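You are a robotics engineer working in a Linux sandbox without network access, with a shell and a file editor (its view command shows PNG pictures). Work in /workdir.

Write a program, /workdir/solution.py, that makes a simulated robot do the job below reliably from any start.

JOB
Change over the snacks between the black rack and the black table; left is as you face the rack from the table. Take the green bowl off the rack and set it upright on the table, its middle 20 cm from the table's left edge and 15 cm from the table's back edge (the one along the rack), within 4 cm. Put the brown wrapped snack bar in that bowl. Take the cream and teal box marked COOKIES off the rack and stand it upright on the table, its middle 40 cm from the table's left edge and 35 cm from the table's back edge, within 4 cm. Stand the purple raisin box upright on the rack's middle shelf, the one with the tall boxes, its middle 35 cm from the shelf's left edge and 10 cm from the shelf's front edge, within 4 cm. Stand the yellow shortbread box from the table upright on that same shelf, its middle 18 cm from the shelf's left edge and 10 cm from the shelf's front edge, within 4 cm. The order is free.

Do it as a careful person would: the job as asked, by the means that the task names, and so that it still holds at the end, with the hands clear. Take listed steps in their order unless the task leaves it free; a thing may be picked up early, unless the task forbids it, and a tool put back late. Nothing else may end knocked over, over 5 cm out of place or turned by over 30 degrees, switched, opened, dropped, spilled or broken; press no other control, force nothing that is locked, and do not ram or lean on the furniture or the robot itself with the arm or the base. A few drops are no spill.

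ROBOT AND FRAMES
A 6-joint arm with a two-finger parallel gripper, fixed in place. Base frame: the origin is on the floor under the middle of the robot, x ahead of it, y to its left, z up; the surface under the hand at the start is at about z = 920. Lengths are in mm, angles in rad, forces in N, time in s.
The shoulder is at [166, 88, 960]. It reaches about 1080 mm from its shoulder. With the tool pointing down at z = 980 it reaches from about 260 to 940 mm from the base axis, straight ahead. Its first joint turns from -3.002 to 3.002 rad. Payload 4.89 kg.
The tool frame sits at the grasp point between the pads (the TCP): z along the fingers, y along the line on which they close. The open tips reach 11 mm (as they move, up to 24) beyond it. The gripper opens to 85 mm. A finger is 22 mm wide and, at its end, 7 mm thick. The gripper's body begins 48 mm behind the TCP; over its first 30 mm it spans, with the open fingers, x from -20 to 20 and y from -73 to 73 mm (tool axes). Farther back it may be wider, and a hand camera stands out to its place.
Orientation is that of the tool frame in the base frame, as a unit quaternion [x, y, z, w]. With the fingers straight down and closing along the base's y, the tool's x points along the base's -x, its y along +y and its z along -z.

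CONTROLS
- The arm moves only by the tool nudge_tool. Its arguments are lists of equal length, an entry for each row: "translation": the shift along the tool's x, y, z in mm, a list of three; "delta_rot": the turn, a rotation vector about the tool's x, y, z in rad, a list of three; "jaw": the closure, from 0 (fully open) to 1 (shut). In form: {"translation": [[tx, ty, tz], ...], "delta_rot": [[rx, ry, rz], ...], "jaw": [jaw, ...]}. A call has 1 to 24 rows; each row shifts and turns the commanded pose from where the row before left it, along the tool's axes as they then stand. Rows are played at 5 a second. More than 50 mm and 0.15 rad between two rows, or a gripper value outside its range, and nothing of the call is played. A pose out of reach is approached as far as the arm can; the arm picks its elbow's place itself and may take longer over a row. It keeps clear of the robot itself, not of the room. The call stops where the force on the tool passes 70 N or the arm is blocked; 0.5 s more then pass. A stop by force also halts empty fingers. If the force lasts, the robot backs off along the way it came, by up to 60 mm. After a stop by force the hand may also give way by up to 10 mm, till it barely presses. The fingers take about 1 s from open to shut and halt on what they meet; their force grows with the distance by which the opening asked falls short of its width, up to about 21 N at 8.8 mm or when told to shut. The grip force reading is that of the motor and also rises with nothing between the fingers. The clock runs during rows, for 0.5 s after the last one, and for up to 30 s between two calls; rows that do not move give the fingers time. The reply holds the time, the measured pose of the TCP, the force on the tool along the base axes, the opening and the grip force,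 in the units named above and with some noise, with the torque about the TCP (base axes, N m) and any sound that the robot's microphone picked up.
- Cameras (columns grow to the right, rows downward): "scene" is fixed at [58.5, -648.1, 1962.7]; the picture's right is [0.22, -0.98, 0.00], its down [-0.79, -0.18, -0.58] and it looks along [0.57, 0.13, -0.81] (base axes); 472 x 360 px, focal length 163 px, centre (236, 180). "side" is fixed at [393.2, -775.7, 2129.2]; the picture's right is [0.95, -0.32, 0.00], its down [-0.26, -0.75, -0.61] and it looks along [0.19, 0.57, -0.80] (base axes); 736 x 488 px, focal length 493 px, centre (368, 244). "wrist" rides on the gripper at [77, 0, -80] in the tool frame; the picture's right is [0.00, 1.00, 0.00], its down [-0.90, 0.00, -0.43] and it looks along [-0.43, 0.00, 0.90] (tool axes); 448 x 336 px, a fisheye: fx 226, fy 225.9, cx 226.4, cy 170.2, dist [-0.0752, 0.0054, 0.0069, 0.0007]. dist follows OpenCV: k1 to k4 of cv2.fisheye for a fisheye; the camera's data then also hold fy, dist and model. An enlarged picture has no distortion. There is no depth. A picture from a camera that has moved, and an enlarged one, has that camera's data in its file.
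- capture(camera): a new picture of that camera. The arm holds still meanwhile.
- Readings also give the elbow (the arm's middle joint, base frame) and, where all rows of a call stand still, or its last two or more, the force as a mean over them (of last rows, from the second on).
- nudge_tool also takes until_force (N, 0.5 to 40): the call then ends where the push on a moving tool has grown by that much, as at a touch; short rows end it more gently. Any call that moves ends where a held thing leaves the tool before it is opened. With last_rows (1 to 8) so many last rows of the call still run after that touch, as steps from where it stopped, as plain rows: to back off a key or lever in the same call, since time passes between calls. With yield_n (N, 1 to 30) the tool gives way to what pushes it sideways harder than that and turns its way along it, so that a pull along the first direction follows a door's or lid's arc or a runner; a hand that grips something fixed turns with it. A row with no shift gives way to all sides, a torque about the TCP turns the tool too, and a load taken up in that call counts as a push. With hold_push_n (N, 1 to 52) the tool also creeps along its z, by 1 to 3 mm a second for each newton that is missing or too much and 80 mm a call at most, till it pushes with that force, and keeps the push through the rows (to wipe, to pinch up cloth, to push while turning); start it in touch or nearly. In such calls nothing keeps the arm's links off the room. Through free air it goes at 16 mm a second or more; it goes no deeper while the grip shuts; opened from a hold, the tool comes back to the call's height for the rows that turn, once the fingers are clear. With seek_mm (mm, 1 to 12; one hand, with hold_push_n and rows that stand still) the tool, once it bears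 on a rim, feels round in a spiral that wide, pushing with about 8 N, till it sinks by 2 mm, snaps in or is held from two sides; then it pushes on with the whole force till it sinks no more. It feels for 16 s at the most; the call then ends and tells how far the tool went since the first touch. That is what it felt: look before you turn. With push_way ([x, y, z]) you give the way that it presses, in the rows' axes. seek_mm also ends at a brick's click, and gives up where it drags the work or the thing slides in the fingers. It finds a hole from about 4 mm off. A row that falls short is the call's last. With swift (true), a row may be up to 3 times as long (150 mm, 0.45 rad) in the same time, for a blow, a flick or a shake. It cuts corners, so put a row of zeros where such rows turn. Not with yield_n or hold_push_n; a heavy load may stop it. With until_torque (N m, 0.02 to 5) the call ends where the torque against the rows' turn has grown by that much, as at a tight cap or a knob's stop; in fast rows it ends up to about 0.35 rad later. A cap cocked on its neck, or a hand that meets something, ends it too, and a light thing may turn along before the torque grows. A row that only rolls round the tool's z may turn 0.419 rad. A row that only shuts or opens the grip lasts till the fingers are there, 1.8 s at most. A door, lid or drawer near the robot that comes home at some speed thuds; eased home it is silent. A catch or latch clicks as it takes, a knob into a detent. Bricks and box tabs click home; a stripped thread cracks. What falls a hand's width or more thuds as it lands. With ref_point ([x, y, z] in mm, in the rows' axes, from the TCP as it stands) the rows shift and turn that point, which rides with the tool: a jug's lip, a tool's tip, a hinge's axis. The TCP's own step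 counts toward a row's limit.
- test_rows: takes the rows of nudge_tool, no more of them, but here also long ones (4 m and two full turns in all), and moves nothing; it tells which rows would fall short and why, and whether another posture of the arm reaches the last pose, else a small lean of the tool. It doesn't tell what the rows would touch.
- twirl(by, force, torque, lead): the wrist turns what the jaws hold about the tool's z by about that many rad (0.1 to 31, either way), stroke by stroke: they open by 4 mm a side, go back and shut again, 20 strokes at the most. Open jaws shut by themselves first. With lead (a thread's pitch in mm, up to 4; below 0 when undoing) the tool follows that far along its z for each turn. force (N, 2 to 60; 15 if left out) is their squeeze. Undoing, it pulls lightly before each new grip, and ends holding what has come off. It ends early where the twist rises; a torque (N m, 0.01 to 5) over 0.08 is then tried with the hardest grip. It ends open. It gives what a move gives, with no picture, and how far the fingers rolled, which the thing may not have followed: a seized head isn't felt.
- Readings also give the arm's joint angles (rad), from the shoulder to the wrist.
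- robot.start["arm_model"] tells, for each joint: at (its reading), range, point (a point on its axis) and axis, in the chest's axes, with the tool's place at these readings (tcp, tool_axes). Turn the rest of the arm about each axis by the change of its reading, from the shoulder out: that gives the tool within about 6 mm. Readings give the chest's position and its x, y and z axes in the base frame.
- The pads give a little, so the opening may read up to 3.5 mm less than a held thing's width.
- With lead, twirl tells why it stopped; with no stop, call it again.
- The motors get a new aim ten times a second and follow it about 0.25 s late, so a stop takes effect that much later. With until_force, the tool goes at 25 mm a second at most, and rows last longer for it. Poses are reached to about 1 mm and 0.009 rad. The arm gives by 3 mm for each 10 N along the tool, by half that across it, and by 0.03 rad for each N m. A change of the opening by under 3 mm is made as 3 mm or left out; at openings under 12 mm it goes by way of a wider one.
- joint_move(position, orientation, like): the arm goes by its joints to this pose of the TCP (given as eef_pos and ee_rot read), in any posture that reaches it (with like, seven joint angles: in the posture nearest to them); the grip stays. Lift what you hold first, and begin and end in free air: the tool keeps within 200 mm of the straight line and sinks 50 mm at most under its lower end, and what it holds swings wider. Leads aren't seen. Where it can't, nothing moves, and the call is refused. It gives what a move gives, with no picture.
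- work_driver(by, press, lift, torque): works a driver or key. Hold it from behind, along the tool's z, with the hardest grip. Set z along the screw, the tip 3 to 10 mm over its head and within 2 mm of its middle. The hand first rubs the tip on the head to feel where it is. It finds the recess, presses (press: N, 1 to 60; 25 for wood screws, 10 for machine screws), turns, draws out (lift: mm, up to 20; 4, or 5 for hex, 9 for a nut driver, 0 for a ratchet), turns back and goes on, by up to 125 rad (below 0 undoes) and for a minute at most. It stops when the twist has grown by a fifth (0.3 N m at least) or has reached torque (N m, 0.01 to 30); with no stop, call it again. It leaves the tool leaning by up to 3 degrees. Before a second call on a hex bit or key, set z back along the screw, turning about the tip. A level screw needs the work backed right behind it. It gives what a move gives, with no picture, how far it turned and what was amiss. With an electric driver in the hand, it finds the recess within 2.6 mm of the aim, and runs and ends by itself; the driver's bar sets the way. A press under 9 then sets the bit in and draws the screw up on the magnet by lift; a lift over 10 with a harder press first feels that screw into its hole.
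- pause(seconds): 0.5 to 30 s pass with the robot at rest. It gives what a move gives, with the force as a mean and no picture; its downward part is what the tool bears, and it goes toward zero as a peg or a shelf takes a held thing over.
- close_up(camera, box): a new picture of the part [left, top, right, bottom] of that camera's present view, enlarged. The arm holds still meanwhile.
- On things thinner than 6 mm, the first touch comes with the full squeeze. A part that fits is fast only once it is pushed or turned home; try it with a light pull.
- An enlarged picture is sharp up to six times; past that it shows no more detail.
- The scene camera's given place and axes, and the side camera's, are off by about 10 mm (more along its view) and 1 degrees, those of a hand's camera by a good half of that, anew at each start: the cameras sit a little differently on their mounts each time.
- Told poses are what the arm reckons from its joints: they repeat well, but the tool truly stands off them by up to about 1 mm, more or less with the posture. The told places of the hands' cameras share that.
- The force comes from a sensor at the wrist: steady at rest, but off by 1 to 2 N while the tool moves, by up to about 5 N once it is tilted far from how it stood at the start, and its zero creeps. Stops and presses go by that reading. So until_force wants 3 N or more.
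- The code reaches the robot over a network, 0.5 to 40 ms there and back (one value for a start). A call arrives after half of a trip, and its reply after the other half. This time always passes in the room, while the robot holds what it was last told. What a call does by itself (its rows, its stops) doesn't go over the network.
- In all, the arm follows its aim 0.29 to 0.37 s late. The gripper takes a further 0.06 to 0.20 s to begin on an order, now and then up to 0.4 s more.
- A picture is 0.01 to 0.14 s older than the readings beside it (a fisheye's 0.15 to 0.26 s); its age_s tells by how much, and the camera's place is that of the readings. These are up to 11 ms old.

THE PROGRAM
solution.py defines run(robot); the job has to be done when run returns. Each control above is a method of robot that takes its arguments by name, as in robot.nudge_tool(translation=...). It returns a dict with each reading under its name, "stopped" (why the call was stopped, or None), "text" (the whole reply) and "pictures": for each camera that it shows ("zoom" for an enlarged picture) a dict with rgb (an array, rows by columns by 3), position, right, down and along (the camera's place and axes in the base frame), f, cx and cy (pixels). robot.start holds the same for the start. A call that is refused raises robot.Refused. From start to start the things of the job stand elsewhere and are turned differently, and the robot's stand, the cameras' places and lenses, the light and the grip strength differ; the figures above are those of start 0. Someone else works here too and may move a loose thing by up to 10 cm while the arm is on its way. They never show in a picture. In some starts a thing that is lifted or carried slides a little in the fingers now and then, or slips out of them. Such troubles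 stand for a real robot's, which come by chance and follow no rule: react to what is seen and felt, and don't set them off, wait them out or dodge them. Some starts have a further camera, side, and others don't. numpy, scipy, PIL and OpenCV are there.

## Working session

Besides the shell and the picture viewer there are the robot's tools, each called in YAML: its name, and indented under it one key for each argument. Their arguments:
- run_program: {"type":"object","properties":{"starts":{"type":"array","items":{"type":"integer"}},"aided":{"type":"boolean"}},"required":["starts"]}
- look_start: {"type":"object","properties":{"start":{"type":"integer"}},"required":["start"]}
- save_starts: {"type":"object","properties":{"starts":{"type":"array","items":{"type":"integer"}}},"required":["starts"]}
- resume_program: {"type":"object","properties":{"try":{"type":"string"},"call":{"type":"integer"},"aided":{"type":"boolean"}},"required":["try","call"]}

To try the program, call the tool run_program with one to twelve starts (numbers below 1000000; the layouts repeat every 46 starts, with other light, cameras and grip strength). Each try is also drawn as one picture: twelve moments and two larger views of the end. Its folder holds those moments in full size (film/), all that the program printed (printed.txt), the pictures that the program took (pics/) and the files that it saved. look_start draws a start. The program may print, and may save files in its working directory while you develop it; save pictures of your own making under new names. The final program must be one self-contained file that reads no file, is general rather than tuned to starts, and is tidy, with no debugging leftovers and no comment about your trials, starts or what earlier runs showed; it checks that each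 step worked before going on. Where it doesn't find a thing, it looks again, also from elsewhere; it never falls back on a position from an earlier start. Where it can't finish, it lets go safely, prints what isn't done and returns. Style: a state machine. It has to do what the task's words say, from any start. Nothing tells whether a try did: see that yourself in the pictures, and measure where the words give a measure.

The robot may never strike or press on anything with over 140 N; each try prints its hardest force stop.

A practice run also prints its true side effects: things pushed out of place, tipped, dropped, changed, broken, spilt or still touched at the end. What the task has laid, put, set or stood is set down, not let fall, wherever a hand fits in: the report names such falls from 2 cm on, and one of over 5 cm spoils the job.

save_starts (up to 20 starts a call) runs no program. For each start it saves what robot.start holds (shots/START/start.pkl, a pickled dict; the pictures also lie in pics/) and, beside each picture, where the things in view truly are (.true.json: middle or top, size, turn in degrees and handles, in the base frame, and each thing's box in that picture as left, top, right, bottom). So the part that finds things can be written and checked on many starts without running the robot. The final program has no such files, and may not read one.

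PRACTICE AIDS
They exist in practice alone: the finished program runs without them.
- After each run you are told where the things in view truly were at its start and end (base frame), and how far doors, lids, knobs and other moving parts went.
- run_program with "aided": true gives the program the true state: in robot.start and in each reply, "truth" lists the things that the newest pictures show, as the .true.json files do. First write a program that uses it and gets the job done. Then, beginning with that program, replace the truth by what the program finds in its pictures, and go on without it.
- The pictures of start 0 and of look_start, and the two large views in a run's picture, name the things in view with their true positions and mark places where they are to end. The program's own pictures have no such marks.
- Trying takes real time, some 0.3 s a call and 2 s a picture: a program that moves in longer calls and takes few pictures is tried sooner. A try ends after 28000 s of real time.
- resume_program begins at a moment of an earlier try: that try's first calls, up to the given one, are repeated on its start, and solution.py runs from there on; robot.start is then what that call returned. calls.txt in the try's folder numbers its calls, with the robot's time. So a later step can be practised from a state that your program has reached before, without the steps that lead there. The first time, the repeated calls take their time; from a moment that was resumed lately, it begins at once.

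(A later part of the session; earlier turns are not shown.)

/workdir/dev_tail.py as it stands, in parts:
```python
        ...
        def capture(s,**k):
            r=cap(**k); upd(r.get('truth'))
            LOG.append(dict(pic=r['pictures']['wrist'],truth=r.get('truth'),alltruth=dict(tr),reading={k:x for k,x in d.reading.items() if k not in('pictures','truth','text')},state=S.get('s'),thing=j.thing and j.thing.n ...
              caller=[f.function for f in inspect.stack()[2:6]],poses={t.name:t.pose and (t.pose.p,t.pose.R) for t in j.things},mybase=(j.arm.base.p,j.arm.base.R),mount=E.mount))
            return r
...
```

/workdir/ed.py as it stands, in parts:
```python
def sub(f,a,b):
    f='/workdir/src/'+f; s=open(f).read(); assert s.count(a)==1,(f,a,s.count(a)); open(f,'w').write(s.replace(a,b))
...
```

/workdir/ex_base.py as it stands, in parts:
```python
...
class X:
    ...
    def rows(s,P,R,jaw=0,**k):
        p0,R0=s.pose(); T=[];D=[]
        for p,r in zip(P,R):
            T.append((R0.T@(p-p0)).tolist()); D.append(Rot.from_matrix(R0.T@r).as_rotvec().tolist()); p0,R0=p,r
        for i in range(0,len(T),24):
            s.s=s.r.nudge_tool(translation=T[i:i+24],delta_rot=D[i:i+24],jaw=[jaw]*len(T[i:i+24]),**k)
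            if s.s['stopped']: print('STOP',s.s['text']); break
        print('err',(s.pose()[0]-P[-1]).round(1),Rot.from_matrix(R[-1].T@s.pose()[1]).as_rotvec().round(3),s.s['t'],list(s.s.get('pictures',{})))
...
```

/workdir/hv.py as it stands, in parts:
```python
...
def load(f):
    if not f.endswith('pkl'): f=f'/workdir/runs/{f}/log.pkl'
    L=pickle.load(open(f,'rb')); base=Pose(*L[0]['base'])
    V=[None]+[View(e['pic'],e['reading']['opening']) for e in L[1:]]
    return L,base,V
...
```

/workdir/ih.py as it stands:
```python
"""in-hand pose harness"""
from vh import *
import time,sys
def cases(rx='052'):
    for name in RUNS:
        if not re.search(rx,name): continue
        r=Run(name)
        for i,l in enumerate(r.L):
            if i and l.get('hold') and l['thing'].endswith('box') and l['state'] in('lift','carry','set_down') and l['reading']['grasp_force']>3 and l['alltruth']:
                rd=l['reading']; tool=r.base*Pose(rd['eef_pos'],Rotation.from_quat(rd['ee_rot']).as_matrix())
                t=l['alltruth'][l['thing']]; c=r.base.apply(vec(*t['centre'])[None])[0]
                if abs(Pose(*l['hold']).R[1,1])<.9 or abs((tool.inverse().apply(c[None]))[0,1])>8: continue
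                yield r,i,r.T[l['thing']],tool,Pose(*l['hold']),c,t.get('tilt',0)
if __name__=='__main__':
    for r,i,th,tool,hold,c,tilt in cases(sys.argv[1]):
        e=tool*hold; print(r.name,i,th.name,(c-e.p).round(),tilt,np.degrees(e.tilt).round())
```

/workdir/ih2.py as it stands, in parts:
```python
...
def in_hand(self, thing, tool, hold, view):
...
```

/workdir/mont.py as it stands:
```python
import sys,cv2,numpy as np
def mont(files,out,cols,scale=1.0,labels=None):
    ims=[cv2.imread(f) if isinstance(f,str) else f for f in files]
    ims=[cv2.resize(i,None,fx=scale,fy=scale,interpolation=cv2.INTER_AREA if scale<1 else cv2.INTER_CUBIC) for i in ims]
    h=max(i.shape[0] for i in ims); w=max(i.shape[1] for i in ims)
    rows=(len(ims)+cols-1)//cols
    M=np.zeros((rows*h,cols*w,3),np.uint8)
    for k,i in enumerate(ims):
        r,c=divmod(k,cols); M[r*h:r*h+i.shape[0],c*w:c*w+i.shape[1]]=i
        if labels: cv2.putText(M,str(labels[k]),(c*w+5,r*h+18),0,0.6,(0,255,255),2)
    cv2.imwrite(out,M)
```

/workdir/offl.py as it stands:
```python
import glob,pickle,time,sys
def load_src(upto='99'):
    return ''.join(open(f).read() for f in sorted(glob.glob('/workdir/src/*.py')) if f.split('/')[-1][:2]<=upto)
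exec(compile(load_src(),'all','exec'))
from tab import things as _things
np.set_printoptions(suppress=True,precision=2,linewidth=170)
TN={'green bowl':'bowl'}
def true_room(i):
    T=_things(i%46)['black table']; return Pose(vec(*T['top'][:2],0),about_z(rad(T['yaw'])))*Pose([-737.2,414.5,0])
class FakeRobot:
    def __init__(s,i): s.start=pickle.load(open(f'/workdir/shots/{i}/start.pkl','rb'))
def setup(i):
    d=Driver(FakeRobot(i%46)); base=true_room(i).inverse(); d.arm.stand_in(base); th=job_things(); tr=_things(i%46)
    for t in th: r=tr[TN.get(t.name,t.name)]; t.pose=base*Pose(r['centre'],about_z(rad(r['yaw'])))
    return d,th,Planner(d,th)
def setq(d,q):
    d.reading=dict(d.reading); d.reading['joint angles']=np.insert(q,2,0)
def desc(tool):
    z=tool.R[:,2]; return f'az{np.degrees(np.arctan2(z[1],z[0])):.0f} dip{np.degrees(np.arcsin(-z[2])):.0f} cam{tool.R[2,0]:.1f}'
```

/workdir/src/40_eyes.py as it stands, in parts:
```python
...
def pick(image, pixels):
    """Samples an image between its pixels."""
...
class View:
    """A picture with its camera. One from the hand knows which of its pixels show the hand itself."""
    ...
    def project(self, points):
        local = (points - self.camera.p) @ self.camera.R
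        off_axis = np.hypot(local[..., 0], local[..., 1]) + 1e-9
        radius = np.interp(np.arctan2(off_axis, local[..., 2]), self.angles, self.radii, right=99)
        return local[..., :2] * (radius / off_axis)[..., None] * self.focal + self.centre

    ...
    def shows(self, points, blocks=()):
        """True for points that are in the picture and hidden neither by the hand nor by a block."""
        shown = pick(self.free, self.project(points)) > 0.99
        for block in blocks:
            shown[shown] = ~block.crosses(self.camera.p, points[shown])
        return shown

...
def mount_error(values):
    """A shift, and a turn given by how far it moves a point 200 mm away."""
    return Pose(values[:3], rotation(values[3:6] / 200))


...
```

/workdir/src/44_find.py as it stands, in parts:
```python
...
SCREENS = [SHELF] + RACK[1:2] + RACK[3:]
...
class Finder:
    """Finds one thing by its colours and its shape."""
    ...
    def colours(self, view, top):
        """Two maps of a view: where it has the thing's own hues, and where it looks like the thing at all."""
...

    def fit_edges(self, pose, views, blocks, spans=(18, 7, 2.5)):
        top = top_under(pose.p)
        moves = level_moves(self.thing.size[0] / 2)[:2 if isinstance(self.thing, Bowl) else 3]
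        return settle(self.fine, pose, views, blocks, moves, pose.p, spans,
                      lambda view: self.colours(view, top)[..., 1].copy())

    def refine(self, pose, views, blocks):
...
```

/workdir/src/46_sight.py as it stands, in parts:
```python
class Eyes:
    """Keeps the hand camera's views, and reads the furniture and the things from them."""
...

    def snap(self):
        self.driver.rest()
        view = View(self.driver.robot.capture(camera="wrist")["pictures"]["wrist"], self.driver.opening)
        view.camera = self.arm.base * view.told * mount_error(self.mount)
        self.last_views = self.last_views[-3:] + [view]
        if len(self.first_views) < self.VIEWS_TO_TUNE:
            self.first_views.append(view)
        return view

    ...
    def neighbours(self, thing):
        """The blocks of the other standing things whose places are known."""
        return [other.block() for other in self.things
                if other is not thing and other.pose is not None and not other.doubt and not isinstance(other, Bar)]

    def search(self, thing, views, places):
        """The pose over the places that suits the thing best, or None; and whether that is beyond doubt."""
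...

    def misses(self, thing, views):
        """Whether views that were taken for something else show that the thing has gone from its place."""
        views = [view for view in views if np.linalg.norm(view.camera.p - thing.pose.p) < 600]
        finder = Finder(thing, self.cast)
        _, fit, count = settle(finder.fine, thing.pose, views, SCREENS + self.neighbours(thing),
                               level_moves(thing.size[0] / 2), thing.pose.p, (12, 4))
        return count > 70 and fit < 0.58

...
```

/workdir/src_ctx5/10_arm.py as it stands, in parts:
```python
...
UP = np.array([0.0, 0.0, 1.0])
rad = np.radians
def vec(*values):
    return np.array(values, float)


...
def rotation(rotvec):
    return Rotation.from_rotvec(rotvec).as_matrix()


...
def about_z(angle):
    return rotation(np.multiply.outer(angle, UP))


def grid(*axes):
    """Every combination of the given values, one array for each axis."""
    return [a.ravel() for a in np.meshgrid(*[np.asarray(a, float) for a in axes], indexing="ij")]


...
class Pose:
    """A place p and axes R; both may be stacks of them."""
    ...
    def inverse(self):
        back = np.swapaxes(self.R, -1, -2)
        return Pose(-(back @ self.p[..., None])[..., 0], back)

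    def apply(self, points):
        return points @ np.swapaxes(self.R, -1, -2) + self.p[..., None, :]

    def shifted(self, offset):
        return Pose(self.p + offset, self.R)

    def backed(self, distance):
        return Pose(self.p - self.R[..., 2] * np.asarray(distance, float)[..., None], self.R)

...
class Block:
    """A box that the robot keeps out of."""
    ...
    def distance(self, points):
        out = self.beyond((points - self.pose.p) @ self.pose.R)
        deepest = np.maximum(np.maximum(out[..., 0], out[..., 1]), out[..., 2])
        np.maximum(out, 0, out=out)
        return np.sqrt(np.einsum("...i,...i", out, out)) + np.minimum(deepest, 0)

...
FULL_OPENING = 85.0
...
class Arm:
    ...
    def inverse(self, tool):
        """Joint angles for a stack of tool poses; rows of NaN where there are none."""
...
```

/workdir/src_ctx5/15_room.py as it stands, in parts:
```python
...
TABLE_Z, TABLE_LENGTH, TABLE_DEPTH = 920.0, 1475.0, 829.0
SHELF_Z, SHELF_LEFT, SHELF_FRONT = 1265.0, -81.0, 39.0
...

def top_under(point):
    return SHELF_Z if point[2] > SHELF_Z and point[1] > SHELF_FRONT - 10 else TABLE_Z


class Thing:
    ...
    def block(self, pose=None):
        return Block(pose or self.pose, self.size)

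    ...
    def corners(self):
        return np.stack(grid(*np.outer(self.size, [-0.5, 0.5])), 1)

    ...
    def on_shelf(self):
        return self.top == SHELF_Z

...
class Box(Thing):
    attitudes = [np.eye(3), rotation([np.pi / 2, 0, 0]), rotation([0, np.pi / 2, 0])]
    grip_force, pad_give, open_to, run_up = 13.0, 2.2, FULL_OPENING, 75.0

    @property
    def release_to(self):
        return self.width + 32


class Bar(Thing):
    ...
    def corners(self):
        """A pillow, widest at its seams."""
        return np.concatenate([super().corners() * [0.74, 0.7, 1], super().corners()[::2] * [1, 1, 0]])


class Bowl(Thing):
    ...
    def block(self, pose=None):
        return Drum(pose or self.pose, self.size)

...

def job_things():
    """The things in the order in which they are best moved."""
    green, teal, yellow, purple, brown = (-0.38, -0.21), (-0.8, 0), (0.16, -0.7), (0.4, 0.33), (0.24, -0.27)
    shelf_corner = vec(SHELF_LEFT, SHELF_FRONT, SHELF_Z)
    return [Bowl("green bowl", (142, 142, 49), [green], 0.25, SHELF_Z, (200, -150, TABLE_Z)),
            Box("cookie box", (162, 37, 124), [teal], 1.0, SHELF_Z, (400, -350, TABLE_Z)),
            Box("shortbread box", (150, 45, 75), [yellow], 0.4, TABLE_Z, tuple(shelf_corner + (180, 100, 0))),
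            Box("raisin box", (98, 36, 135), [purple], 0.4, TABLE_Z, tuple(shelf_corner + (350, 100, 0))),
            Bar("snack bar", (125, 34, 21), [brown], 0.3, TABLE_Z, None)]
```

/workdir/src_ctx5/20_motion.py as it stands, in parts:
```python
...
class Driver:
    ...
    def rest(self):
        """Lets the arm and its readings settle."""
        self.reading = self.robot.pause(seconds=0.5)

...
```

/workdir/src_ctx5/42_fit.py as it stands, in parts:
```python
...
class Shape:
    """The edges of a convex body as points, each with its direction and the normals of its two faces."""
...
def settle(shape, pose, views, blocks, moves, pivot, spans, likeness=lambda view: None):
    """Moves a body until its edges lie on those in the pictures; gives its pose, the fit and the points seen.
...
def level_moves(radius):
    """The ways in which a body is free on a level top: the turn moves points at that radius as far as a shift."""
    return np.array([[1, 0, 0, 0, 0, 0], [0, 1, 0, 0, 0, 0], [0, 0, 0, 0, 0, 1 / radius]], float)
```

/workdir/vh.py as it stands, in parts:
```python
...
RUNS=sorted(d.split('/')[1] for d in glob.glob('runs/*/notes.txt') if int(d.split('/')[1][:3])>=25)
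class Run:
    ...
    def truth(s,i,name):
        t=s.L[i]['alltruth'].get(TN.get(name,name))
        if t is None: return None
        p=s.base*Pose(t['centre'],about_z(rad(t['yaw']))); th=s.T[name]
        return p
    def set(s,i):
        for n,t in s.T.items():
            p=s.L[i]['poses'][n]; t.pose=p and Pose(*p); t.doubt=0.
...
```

```bash
cd /workdir && cat > pr.py <<'E'
from vh import *
import sys
from mont import mont
def prints(thing, pose, views, blocks):
    found=[]
    for view in views:
        for turn in range(4):
            face = pose * Pose(np.zeros(3), about_z(turn * np.pi / 2))
            depth, width, height = np.abs(about_z(turn * np.pi / 2)) @ thing.size
            z, y = grid(np.linspace(0.46, -0.46, round(height / 2)) * height, np.linspace(-0.46, 0.46, round(width / 2)) * width)
            points = face.apply(np.stack([0 * y + depth / 2, y, z], 1)).reshape(round(height / 2), -1, 3)
            sight = view.camera.p - points.mean((0,1))
            if face.R[:, 0] @ sight / (sight @ sight) > FS and view.shows(points, blocks).mean() > 0.9:
                tones = pick(view.tones, view.project(points)).mean(-1)
                patch = cv2.GaussianBlur(tones, (0, 0), S1) - cv2.GaussianBlur(tones, (0, 0), S2)
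                found.append(patch / np.linalg.norm(patch))
    return found
FS,S1,S2=1/1500,1.5,10
def ncc(a,b):
    return cv2.matchTemplate(a,b[2:-2,2:-2].copy(),cv2.TM_CCOEFF_NORMED).max()
def sightings(r):
    for i,name,n in r.searches:
        if not name.endswith('box'): continue
        # pose as found: stored with the next picture
        if i+1>=len(r.L): continue
        p=r.L[i+1]['poses'][name]
        if p is None: continue
        r.set(i+1); th=r.T[name]
        yield i,th,Pose(*p),r.views(i,n),n
if __name__=='__main__':
    R=[]
    for name in RUNS:
        if not re.search(sys.argv[1],name): continue
        r=Run(name); mem={}; seen={}
        for i,th,p,views,n in sightings(r):
            P=prints(th,p,views,SCREENS+r.E.neighbours(th)); M=mem.setdefault(th.name,[])
            moved=th.name in seen and np.linalg.norm(seen[th.name]-p.p)>60
            seen.setdefault(th.name,p.p)
            if moved:
                t=r.L[i]['alltruth'].get(th.name,{}).get('tilt',0)
                sc=[[max([ncc(a[::s,::s].copy(),b) for a in P for b in M if a.shape==b.shape and (a.shape[1]>30)==big]+[0]) for s in (1,-1)] for big in (True,False)]
                R.append((name,i,th.name,t,np.degrees(p.tilt),len(P),len(M),*sc[0],*sc[1]))
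            else: M+=P
    pickle.dump(R,open('pr.pkl','wb'))
    for x in R:
        if x[3]>5 or max(x[7],x[9])<max(x[8],x[10])+.1: print(x[:3],np.round(x[3:],2))
    print(len(R))
E
python pr.py '04|05' | tail -60
```

```text
('044_start121', 42, 'shortbread box') [0. 0. 0. 7. 0. 0. 0. 0.]
('044_start121', 45, 'shortbread box') [0.   0.   2.   7.   0.   0.   0.91 0.9 ]
('044_start121', 49, 'cookie box') [0.   0.   1.   6.   0.12 0.19 0.   0.  ]
('044_start139', 48, 'cookie box') [0. 0. 0. 8. 0. 0. 0. 0.]
('044_start94', 20, 'cookie box') [0. 0. 0. 3. 0. 0. 0. 0.]
('044_start94', 27, 'raisin box') [0. 0. 2. 4. 0. 0. 0. 0.]
('044_start94', 59, 'shortbread box') [ 0.  0.  0. 11.  0.  0.  0.  0.]
('044_start94', 64, 'shortbread box') [ 0.    0.    2.   11.    0.    0.    0.95  0.9 ]
('044_start94', 68, 'cookie box') [0. 0. 0. 3. 0. 0. 0. 0.]
('051_start1013', 23, 'cookie box') [0.   0.   1.   9.   0.21 0.43 0.   0.  ]
('051_start1013', 50, 'cookie box') [0. 0. 0. 9. 0. 0. 0. 0.]
('051_start102', 30, 'cookie box') [ 0.  0.  0. 10.  0.  0.  0.  0.]
('051_start102', 50, 'cookie box') [ 0.    0.    1.   10.    0.07  0.15  0.    0.  ]
('051_start1022', 30, 'cookie box') [0. 0. 0. 9. 0. 0. 0. 0.]
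('051_start1022', 50, 'cookie box') [0.   0.   1.   9.   0.14 0.25 0.   0.  ]
('051_start1023', 20, 'cookie box') [80.    0.    2.    9.    0.    0.    0.05  0.28]
('051_start1023', 28, 'cookie box') [80.  0.  0.  9.  0.  0.  0.  0.]
('051_start1023', 30, 'cookie box') [80.    0.    1.    9.    0.32  0.09  0.    0.  ]
('051_start1023', 37, 'cookie box') [80.    0.    1.    9.    0.23  0.47  0.    0.  ]
('051_start1023', 39, 'cookie box') [80.    0.    1.    9.    0.35  0.11  0.    0.  ]
('051_start1023', 46, 'cookie box') [80.    0.    1.    9.    0.45  0.14  0.    0.  ]
('051_start1023', 48, 'cookie box') [80.   90.    2.    9.    0.27  0.25  0.    0.  ]
('051_start1023', 57, 'shortbread box') [0.   0.   3.   7.   0.08 0.41 0.   0.  ]
('051_start1023', 71, 'raisin box') [0. 0. 2. 4. 0. 0. 0. 0.]
('051_start1023', 88, 'cookie box') [80.   90.    2.    9.    0.12  0.19  0.    0.  ]
('051_start1035', 20, 'cookie box') [ 0.  0.  0. 10.  0.  0.  0.  0.]
('051_start1035', 25, 'shortbread box') [0.   0.   4.   7.   0.97 0.92 0.   0.  ]
('051_start1035', 30, 'raisin box') [0.   0.   2.   5.   0.   0.   0.96 0.96]
('051_start1035', 40, 'cookie box') [ 0.    0.    1.   10.    0.09  0.12  0.    0.  ]
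('051_start1035', 42, 'shortbread box') [0.   0.   3.   7.   0.97 0.87 0.   0.  ]
('051_start104', 23, 'cookie box') [0. 0. 0. 8. 0. 0. 0. 0.]
('051_start104', 30, 'raisin box') [0.   0.   4.   4.   0.87 0.19 0.95 0.89]
('051_start104', 45, 'shortbread box') [0.   0.   1.   5.   0.   0.16 0.   0.  ]
('051_start104', 48, 'shortbread box') [0. 0. 2. 5. 0. 0. 0. 0.]
('051_start1052', 20, 'cookie box') [0.   0.   1.   8.   0.09 0.27 0.   0.  ]
('051_start1052', 25, 'shortbread box') [0.   0.   3.   7.   0.92 0.82 0.52 0.83]
('051_start1052', 40, 'cookie box') [0. 0. 0. 8. 0. 0. 0. 0.]
('051_start148', 33, 'cookie box') [ 0.  0.  0. 11.  0.  0.  0.  0.]
('051_start148', 38, 'shortbread box') [0.   0.   3.   7.   0.95 0.85 0.   0.  ]
('051_start148', 58, 'cookie box') [ 0.    0.    1.   11.    0.14  0.21  0.    0.  ]
('051_start56', 30, 'cookie box') [ 0.  0.  0. 11.  0.  0.  0.  0.]
('051_start56', 50, 'cookie box') [ 0.    0.    1.   11.    0.13  0.27  0.    0.  ]
('051_start56', 52, 'shortbread box') [0. 0. 2. 8. 0. 0. 0. 0.]
('052_start1023', 36, 'shortbread box') [0.   0.   3.   7.   0.15 0.38 0.   0.  ]
('052_start1023', 46, 'raisin box') [0. 0. 2. 4. 0. 0. 0. 0.]
('052_start1023', 56, 'cookie box') [0.   0.   1.   9.   0.03 0.08 0.   0.  ]
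('052_start1023', 58, 'shortbread box') [0. 0. 2. 7. 0. 0. 0. 0.]
('052_start105', 35, 'cookie box') [0. 0. 0. 7. 0. 0. 0. 0.]
('052_start105', 47, 'raisin box') [0. 0. 2. 4. 0. 0. 0. 0.]
('052_start105', 79, 'cookie box') [0. 0. 0. 7. 0. 0. 0. 0.]
('052_start111', 25, 'cookie box') [0. 0. 0. 8. 0. 0. 0. 0.]
('052_start111', 37, 'raisin box') [0. 0. 2. 2. 0. 0. 0. 0.]
('052_start111', 57, 'shortbread box') [0. 0. 0. 8. 0. 0. 0. 0.]
('052_start111', 62, 'shortbread box') [90.   90.    2.    8.    0.    0.    0.95  0.96]
('052_start111', 64, 'shortbread box') [90.   90.    3.    8.    0.88  0.94  0.94  0.97]
('052_start111', 73, 'shortbread box') [180.     0.     2.     8.     0.     0.     0.95   0.94]
('052_start111', 77, 'cookie box') [0. 0. 1. 8. 0. 0. 0. 0.]
('052_start148', 37, 'cookie box') [ 0.  0.  0. 10.  0.  0.  0.  0.]
('052_start148', 68, 'cookie box') [ 0.    0.    1.   10.    0.16  0.16  0.    0.  ]
176
```

```bash
cd /workdir && cat > pr2.py <<'E'
from pr import *
best={}
for name in RUNS:
    if not re.search('05[12]|044',name): continue
    r=Run(name)
    for i,th,p,views,n in sightings(r):
        if p.tilt>.2 or r.L[i]['alltruth'].get(th.name,{}).get('tilt',0)>3: continue
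        for view in views:
            for turn in range(4):
                face = p * Pose(np.zeros(3), about_z(turn * np.pi / 2))
                depth, width, height = np.abs(about_z(turn * np.pi / 2)) @ th.size
                z, y = grid(np.linspace(0.5, -0.5, round(height)) * height, np.linspace(-0.5, 0.5, round(width)) * width)
                points = face.apply(np.stack([0 * y + depth / 2, y, z], 1)).reshape(round(height), -1, 3)
                sight = view.camera.p - points.mean((0,1)); q=face.R[:, 0] @ sight / (sight @ sight)
                if q>1/1000 and view.shows(points, SCREENS+r.E.neighbours(th)).mean() > 0.9:
                    best.setdefault((th.name,turn%2),[]).append((q,pick(view.rgb,view.project(points))))
rng=np.random.default_rng(0); rows=[]
for k,v in sorted(best.items()):
    v=sorted(v,key=lambda x:-x[0]); print(k,len(v),1/v[0][0],1/v[len(v)//2][0])
    n=1500//(v[0][1].shape[1]+4); sel=[v[int(j)] for j in np.linspace(0,len(v)*.6,n)]
    row=np.hstack([np.pad(x[1],((2,2),(2,2),(0,0))) for x in sel]); rows.append(np.pad(row,((0,0),(0,1500-row.shape[1]),(0,0))))
cv2.imwrite('v/a.png',np.vstack(rows)[...,::-1])
E
python pr2.py
```

```text
('cookie box', 0) 90 264.2142228448919 529.9323310975757
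('cookie box', 1) 127 259.1493923922621 523.1669407931943
('raisin box', 0) 55 303.5900712278545 576.9744177336626
('raisin box', 1) 33 599.6727395999648 830.9590279258516
('shortbread box', 0) 64 293.63788070081137 685.6463742814755
('shortbread box', 1) 65 488.5253894368092 781.962400972766
```

View /workdir/v/a.png

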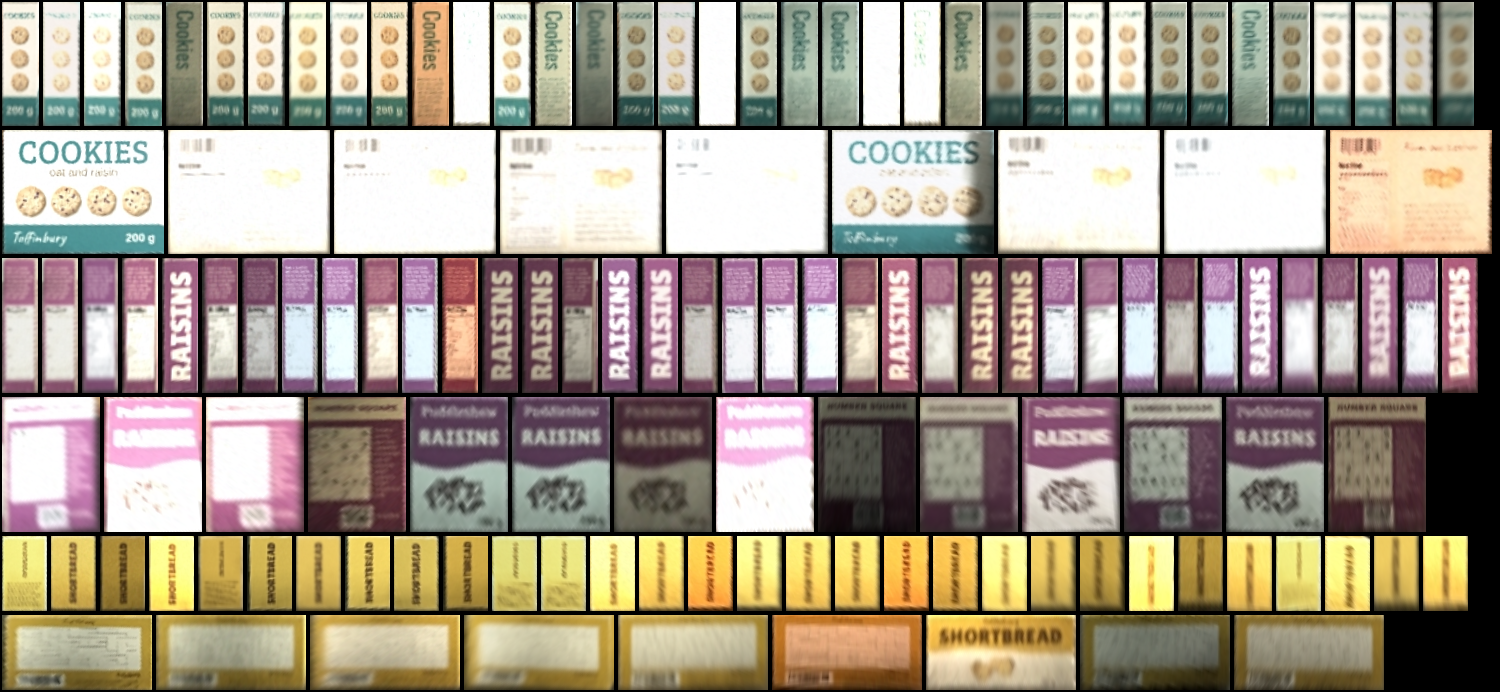

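```bash
cd /workdir && cat > pr3.py <<'E'
from pr import *
P={}
for name in RUNS:
    r=Run(name)
    if not r.aided: continue
    for i,th,p,views,n in sightings(r):
        t=r.L[i]['alltruth'].get(th.name,{})
        if p.tilt>.2 or t.get('tilt',0)>3 or np.linalg.norm(r.truth(i,th.name).p-p.p)>8: continue
        for view in views:
            for turn in (0,1):
                face = p * Pose(np.zeros(3), about_z(turn * np.pi))
                z, x = grid(np.linspace(0.49, -0.49, 50), np.linspace(-0.49, 0.49, 60))
                points = face.apply(np.stack([x,0*x-.5, z], 1)*th.size).reshape(50, 60, 3)
                sight = view.camera.p - points.mean((0,1)); q=-face.R[:, 1] @ sight / (sight @ sight)
                if q>1/1500 and view.shows(points, SCREENS+r.E.neighbours(th)).mean() > 0.9:
                    P.setdefault(th.name,[]).append((1/q,name,i,pick(view.tones,view.project(points))))
pickle.dump(P,open('pr3.pkl','wb')); print({k:len(v) for k,v in P.items()})
E
python pr3.py; cat > pr4.py <<'E'
import pickle,numpy as np,cv2
from scipy.cluster.vq import kmeans2
P=pickle.load(open('pr3.pkl','rb')); W,H=12,10; T={}
def nz(a): a=a-a.mean(); return a/np.linalg.norm(a)
for k,v in P.items():
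    X=np.array([nz(cv2.resize(x[3].min(-1),(W,H),interpolation=cv2.INTER_AREA)) for x in v]); q=np.array([x[0] for x in v])
    c,l=min((kmeans2(X.reshape(len(X),-1),2,minit='++',seed=s) for s in range(8)),key=lambda cl:((X.reshape(len(X),-1)-cl[0][cl[1]])**2).sum())
    t=[np.median(X[(l==j)&(q<900)],0) for j in (0,1)]; t=[np.round((a-a.min())/np.ptp(a)*9).astype(int) for a in t]; T[k]=t
    S=np.array([[[(nz(a*1.)*x[::s,::s]).sum() for a in t] for s in (1,-1)] for x in X]); up,dn=S[:,0].max(1),S[:,1].max(1)
    for j in (0,1):
        m=l==j; print(k,j,m.sum(),'up',np.percentile(up[m],[0,2,10,50]).round(2),'margin',np.percentile((up-dn)[m],[0,2,10,50]).round(2),'ratio',np.percentile(((1-dn)/(1-up))[m],[0,2,10,50]).round(2))
    print('  bad',[(v[i][1][4:],v[i][2],int(q[i]),round(float(up[i]),2),round(float(dn[i]),2)) for i in np.argsort(up-dn)[:6]])
for r in range(H): print('  '.join(''.join(map(str,a[r])) for k in T for a in T[k]))
print(list(T))
E
python pr4.py
```

```text
{'cookie box': 314, 'shortbread box': 371, 'raisin box': 198}
cookie box 0 171 up [0.34 0.39 0.58 0.84] margin [0.06 0.25 0.47 0.92] ratio [1.11 1.42 2.19 7.16]
cookie box 1 143 up [0.14 0.28 0.44 0.93] margin [0.02 0.19 0.36 1.07] ratio [ 1.02  1.27  1.64 17.06]
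  bad [('start102', 27, 665, 0.14, 0.12), ('start114', 10, 535, 0.43, 0.37), ('start1023', 10, 1140, 0.29, 0.1), ('start1035', 17, 589, 0.26, 0.08), ('start102', 25, 1024, 0.3, 0.1), ('start56', 27, 929, 0.29, 0.09)]
shortbread box 0 101 up [0.56 0.84 0.91 0.96] margin [0.39 0.4  0.49 0.67] ratio [ 2.91  5.83  7.89 19.46]
shortbread box 1 270 up [0.24 0.87 0.91 0.96] margin [0.06 0.3  0.46 0.56] ratio [ 1.12  4.04  6.63 15.44]
  bad [('start129', 10, 1361, 0.77, 0.7), ('start148', 10, 1269, 0.24, 0.14), ('start148', 10, 1270, 0.24, 0.15), ('start105', 37, 1495, 0.87, 0.61), ('start175', 10, 1263, 0.88, 0.62), ('start162', 10, 1110, 0.9, 0.61)]
raisin box 0 106 up [0.27 0.8  0.87 0.97] margin [0.19 0.3  0.48 0.53] ratio [ 1.26  3.27  4.64 17.12]
raisin box 1 92 up [0.28 0.55 0.79 0.92] margin [0.21 0.28 0.36 0.51] ratio [1.46 1.79 2.66 7.08]
  bad [('start105', 24, 1430, 0.27, 0.08), ('start137', 14, 1236, 0.75, 0.54), ('start105', 39, 1424, 0.29, 0.06), ('start146', 32, 1162, 0.76, 0.51), ('start129', 40, 1078, 0.73, 0.44), ('start93', 30, 1449, 0.36, 0.07)]
654688888888  988899999999  555443444445  444443344444  988888888889  233333332323
620488788888  977777687879  433332233334  477777777774  777777777777  123333333321
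546888889898  877888888889  411101001104  489999999994  677788874433  153444555541
656688812198  899888989999  410102001004  489988899994  688989984443  144555555551
788888854698  888989989889  445555443444  489888888994  699988984433  210000112333
778888999998  866767768768  789998887778  388888888884  688999984433  887667889999
678888888887  876867868768  999877689999  377777777883  688888874433  787554567998
678877677787  677777777766  899766689999  356554444332  566667763222  774555655888
466666556675  143320111442  888767788888  365451111112  211155562222  676766556777
122222223331  011110000111  787767777778  243330000012  100044452112  566667776565
['cookie box', 'shortbread box', 'raisin box']
```

```bash
cd /workdir && sed -i 's/np.linspace(0.49, -0.49, 50), np.linspace(-0.49, 0.49, 60)/np.linspace(0.44, -0.44, 50), np.linspace(-0.45, 0.45, 60)/' pr3.py && python pr3.py && python pr4.py
```

```text
{'cookie box': 315, 'shortbread box': 372, 'raisin box': 198}
cookie box 0 195 up [0.16 0.36 0.6  0.86] margin [-0.03  0.17  0.31  0.74] ratio [0.96 1.33 1.76 6.11]
cookie box 1 120 up [-0.05  0.2   0.61  0.94] margin [-0.24 -0.14  0.29  0.8 ] ratio [ 0.77  0.83  1.79 14.39]
  bad [('start102', 27, 665, -0.05, 0.19), ('start102', 25, 1024, 0.21, 0.37), ('start1023', 10, 1140, 0.17, 0.32), ('start1023', 10, 1201, 0.19, 0.32), ('start56', 27, 929, 0.16, 0.19), ('start1023', 17, 791, 0.23, 0.23)]
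shortbread box 0 101 up [0.61 0.88 0.93 0.98] margin [0.28 0.31 0.44 0.58] ratio [ 2.92  4.71  7.   23.04]
shortbread box 1 271 up [0.21 0.86 0.92 0.96] margin [0.08 0.29 0.39 0.51] ratio [ 1.11  3.7   6.36 14.48]
  bad [('start129', 10, 1361, 0.74, 0.66), ('start148', 10, 1270, 0.21, 0.12), ('start148', 10, 1269, 0.21, 0.12), ('start182', 42, 1415, 0.86, 0.68), ('start131', 10, 1298, 0.91, 0.63), ('start128', 10, 1252, 0.91, 0.63)]
raisin box 0 106 up [0.23 0.84 0.91 0.97] margin [0.18 0.35 0.55 0.61] ratio [ 1.23  3.22  8.   23.69]
raisin box 1 92 up [0.39 0.64 0.86 0.95] margin [0.31 0.37 0.43 0.54] ratio [ 1.81  2.29  3.86 10.77]
  bad [('start105', 24, 1430, 0.23, 0.05), ('start105', 39, 1424, 0.24, 0.01), ('start137', 14, 1236, 0.78, 0.46), ('start131', 35, 894, 0.89, 0.54), ('start140', 27, 1231, 0.84, 0.49), ('start1023', 10, 1484, 0.8, 0.43)]
420688888889  877787787879  444432234444  354444444444  988888888889  144455454441
654888888889  887777687878  333332222333  588888888886  666666665555  011111111110
338889988899  978888888889  211101001112  699999999997  788899984432  375666677673
677789821079  999888889999  312112011112  699988899997  789989984443  243444444442
889889975699  978978989879  455565444444  598888888996  899989994433  110000112343
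889889999999  765766767767  888988887777  588888888886  888999984432  887667789999
789888888889  866756767768  999887789999  588777778885  788888884432  987554567999
788888788889  878878888878  999766689999  466664545543  688878873322  864445745888
777777667788  232222222332  988767788999  454451111111  222255553111  875665454788
555666666667  122220000233  888778888888  454440000001  000165563221  777777777667
['cookie box', 'shortbread box', 'raisin box']
```

```bash
cd /workdir && cp -r src src_ctx6
cat > e7.py <<'E'
from ed import *
# prints
sub('15_room.py','''

def top_under(point):''','''
# The two broad faces of the cookie, the shortbread and the raisin box, upright, from dark (0) to pale (9).
PRINTS = np.array([[list(map(int, face)) for face in row.split()] for row in """
    877787787879 420688888889   444432234444 354444444444   144455454441 988888888889
    887777687878 654888888889   333332222333 588888888886   011111111110 666666665555
    978888888889 338889988899   211101001112 699999999997   375666677673 788899984432
    999888889999 677789821079   312112011112 699988899997   243444444442 789989984443
    978978989879 889889975699   455565444444 598888888996   110000112343 899989994433
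    765766767767 889889999999   888988887777 588888888886   887667789789 888999984432
    866756767768 789888888889   999887789999 588777778885   987554567999 788888884432
    878878888878 788888788889   999766689999 466664545543   864445745888 688878873322
    232222222332 777777777788   988767788999 454451111111   875665454788 222255553111
    122220000233 777777777777   888778888888 454440000001   777777777667 000165563221
    """.strip().splitlines()], np.float32).swapaxes(0, 1)


def top_under(point):''')
sub('15_room.py','''    grip_force, pad_give, open_to, run_up = 13.0, 2.2, FULL_OPENING, 75.0
''','''    grip_force, pad_give, open_to, run_up = 13.0, 2.2, FULL_OPENING, 75.0

    def __init__(self, *details, prints):
        super().__init__(*details)
        self.prints = prints
''')
sub('15_room.py','(400, -350, TABLE_Z)),','(400, -350, TABLE_Z), prints=PRINTS[:2]),')
sub('15_room.py','tuple(shelf_corner + (180, 100, 0))),','on_shelf(180, 100), prints=PRINTS[2:4]),')
sub('15_room.py','tuple(shelf_corner + (350, 100, 0))),','on_shelf(350, 100), prints=PRINTS[4:]),')
sub('15_room.py','''    shelf_corner = vec(SHELF_LEFT, SHELF_FRONT, SHELF_Z)
''','')
sub('15_room.py','''def job_things():''','''def on_shelf(from_left, from_front):
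    return SHELF_LEFT + from_left, SHELF_FRONT + from_front, SHELF_Z


def job_things():''')
# eyes
sub('46_sight.py','''    def snap(self):
        self.driver.rest()
        view = View(self.driver.robot.capture(camera="wrist")["pictures"]["wrist"], self.driver.opening)
        view.camera = self.arm.base * view.told * mount_error(self.mount)
''','''    def capture(self, opening=None):
        self.driver.rest()
        view = View(self.driver.robot.capture(camera="wrist")["pictures"]["wrist"], opening)
        view.camera = self.arm.base * view.told * mount_error(self.mount)
        return view

    def snap(self):
        """A view of the room, which is kept."""
        view = self.capture(self.driver.opening)
''')
sub('46_sight.py','''    def misses(self, thing, views):''','''    def in_hand(self, box, hold, view):
        """The hold on a box, which may have slid and swung down between the pads; the one given if it has not."""
        tool, finder = self.driver.tool, Finder(box, self.cast)
        shape, palm = Shape(box.corners() * [1, 1 - 3 / box.width, 1], 7), Block(tool * Pose([0, 0, -100]), [60, 150, 100])
        moves = np.kron(np.diag([1, 1 / 110]), tool.R.T)
        pose, axis = tool * hold, tool.R[:, 1]
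        downward = axis * np.sign(np.cross(pose.p - tool.p, axis)[2])
        found = []
        for turn, drop in zip(*grid(rad([0, 22, 44, 66]), [0, 25, 50])):
            guess = Pose(tool.p - UP * drop, rotation(downward * turn)) * pose.shifted(-tool.p)
            for span in (20 if turn or drop else 6, 8, 3):
                for free, span in (([0, 2, 4], span), ([1, 3, 5], 2)):
                    guess, fit, count = settle(shape, guess, [view], [palm], moves[free], tool.p, [span],
                                               finder.likeness(TABLE_Z))
            shift = np.linalg.norm(guess.apply(box.corners()) - pose.apply(box.corners()), axis=1).max()
            if count > 15 and box.block(guess).distance(tool.backed(-8).p) < 12:
                found.append((fit - 0.012 * np.sqrt(shift), shift, guess))
        _, shift, pose = max(found + [(0.8, 0, pose)], key=lambda entry: entry[0])
        return hold if shift < 16 else tool.inverse() * pose

    def way_up(self, box, views):
        """By its print, 1 if a box is the right way up in its pose, -1 if it is upside down, 0 if the views don't tell."""
        z, x = np.meshgrid(np.linspace(0.44, -0.44, 50), np.linspace(-0.45, 0.45, 60), indexing="ij")
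        matches = [(0.0, 0.0)]
        for view in views:
            side = np.sign((view.camera.p - box.pose.p) @ box.pose.R[:, 1])
            face = box.pose.apply(np.stack([-side * x, side / 2 + 0 * x, z], -1) * box.size)
            sight = view.camera.p - face.mean((0, 1))
            if (side * box.pose.R[:, 1] @ sight / (sight @ sight) > 1 / 1300
                    and view.shows(face, SCREENS + self.neighbours(box)).mean() > 0.9):
                seen = cv2.resize(pick(view.tones, view.project(face)).min(-1), (12, 10), interpolation=cv2.INTER_AREA)
                matches.append([max(np.corrcoef(seen.ravel()[::way], face.ravel())[0, 1] for face in box.prints)
                                for way in (1, -1)])
        upright, upside_down = np.max(matches, 0)
        return np.sign(upright - upside_down) * (max(upright, upside_down) > 0.6 and abs(upright - upside_down) > 0.15)

    def misses(self, thing, views):''')
sub('44_find.py','''    def fit_edges(self, pose, views, blocks, spans=(18, 7, 2.5)):
        top = top_under(pose.p)
        moves = level_moves(self.thing.size[0] / 2)[:2 if isinstance(self.thing, Bowl) else 3]
        return settle(self.fine, pose, views, blocks, moves, pose.p, spans,
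                      lambda view: self.colours(view, top)[..., 1].copy())
''','''    def likeness(self, top):
        return lambda view: self.colours(view, top)[..., 1].copy()

    def fit_edges(self, pose, views, blocks, spans=(18, 7, 2.5)):
        moves = level_moves(self.thing.size[0] / 2)[:2 if isinstance(self.thing, Bowl) else 3]
        return settle(self.fine, pose, views, blocks, moves, pose.p, spans, self.likeness(top_under(pose.p)))
''')
E
python e7.py && cat > ih5.py <<'E'
from ih import *
for r,i,th,tool,hold,c,tilt in cases(sys.argv[1]):
    v=View(r.L[i]['pic']); v.camera=r.V[i].camera; r.j.driver.reading=r.L[i]['reading']
    t0=time.time(); h=r.E.in_hand(th,hold,v); e=tool*hold; p=tool*h
    if h is not hold or np.linalg.norm(c-e.p)>7: print(r.name[4:],i,th.name[:5],'moved %3.0f tilt %3d'%(np.linalg.norm(c-e.p),tilt),'same' if h is hold else 'err %s tilt %.0f'%(((p.p-c)@tool.R).round(),np.degrees(p.tilt)),'%.1fs'%(time.time()-t0))
E
python ih5.py 052
```

```text
start1023 21 cooki moved   6 tilt   6 err [0. 1. 5.] tilt 7 0.3s
start1023 22 cooki moved   6 tilt   6 err [-1.  0.  3.] tilt 6 0.3s
start1023 31 short moved   2 tilt   0 err [3. 2. 9.] tilt 8 0.3s
start1023 40 raisi moved   2 tilt   0 err [3. 1. 3.] tilt 11 0.2s
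start1023 42 raisi moved   2 tilt   1 err [14.  1.  4.] tilt 5 0.2s
start1023 43 raisi moved   2 tilt   0 err [15.  2.  6.] tilt 2 0.2s
start1023 44 raisi moved   2 tilt   0 err [60.  1. 15.] tilt 6 0.2s
start105 29 cooki moved  30 tilt  16 err [-2. -2.  2.] tilt 16 0.3s
start105 30 cooki moved  35 tilt  23 err [-0. -1.  3.] tilt 22 0.3s
start105 31 cooki moved  35 tilt  15 err [-0. -1.  1.] tilt 14 0.3s
start105 32 cooki moved  25 tilt   0 err [ 1. -1.  3.] tilt 2 0.3s
start105 33 cooki moved  25 tilt   0 err [ 1. -1.  2.] tilt 2 0.3s
start105 69 short moved   3 tilt   0 err [ 4. -1. 13.] tilt 9 0.3s
start105 70 short moved   5 tilt   8 err [-11.  -0.  -3.] tilt 10 0.3s
start105 71 short moved   4 tilt   5 err [4. 2. 8.] tilt 9 0.3s
start111 33 raisi moved  56 tilt   0 err [3. 2. 2.] tilt 1 0.2s
start111 34 raisi moved  56 tilt   0 err [-27.   1.  -6.] tilt 0 0.2s
start111 35 raisi moved  56 tilt   0 err [-18.   1.  -3.] tilt 0 0.2s
start148 43 short moved  54 tilt   0 err [ 3.  1. -0.] tilt 2 0.3s
start148 44 short moved  48 tilt   0 err [2. 1. 0.] tilt 2 0.3s
start148 45 short moved  48 tilt   0 err [ 2.  0. -0.] tilt 2 0.3s
start148 53 raisi moved  14 tilt   8 err [52.  0. 14.] tilt 12 0.2s
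start148 54 raisi moved  14 tilt   8 err [14.  1.  3.] tilt 8 0.2s
start148 55 raisi moved  14 tilt   7 err [-0.  2.  4.] tilt 7 0.2s
start148 56 raisi moved  14 tilt   7 err [0. 2. 5.] tilt 7 0.3s
```

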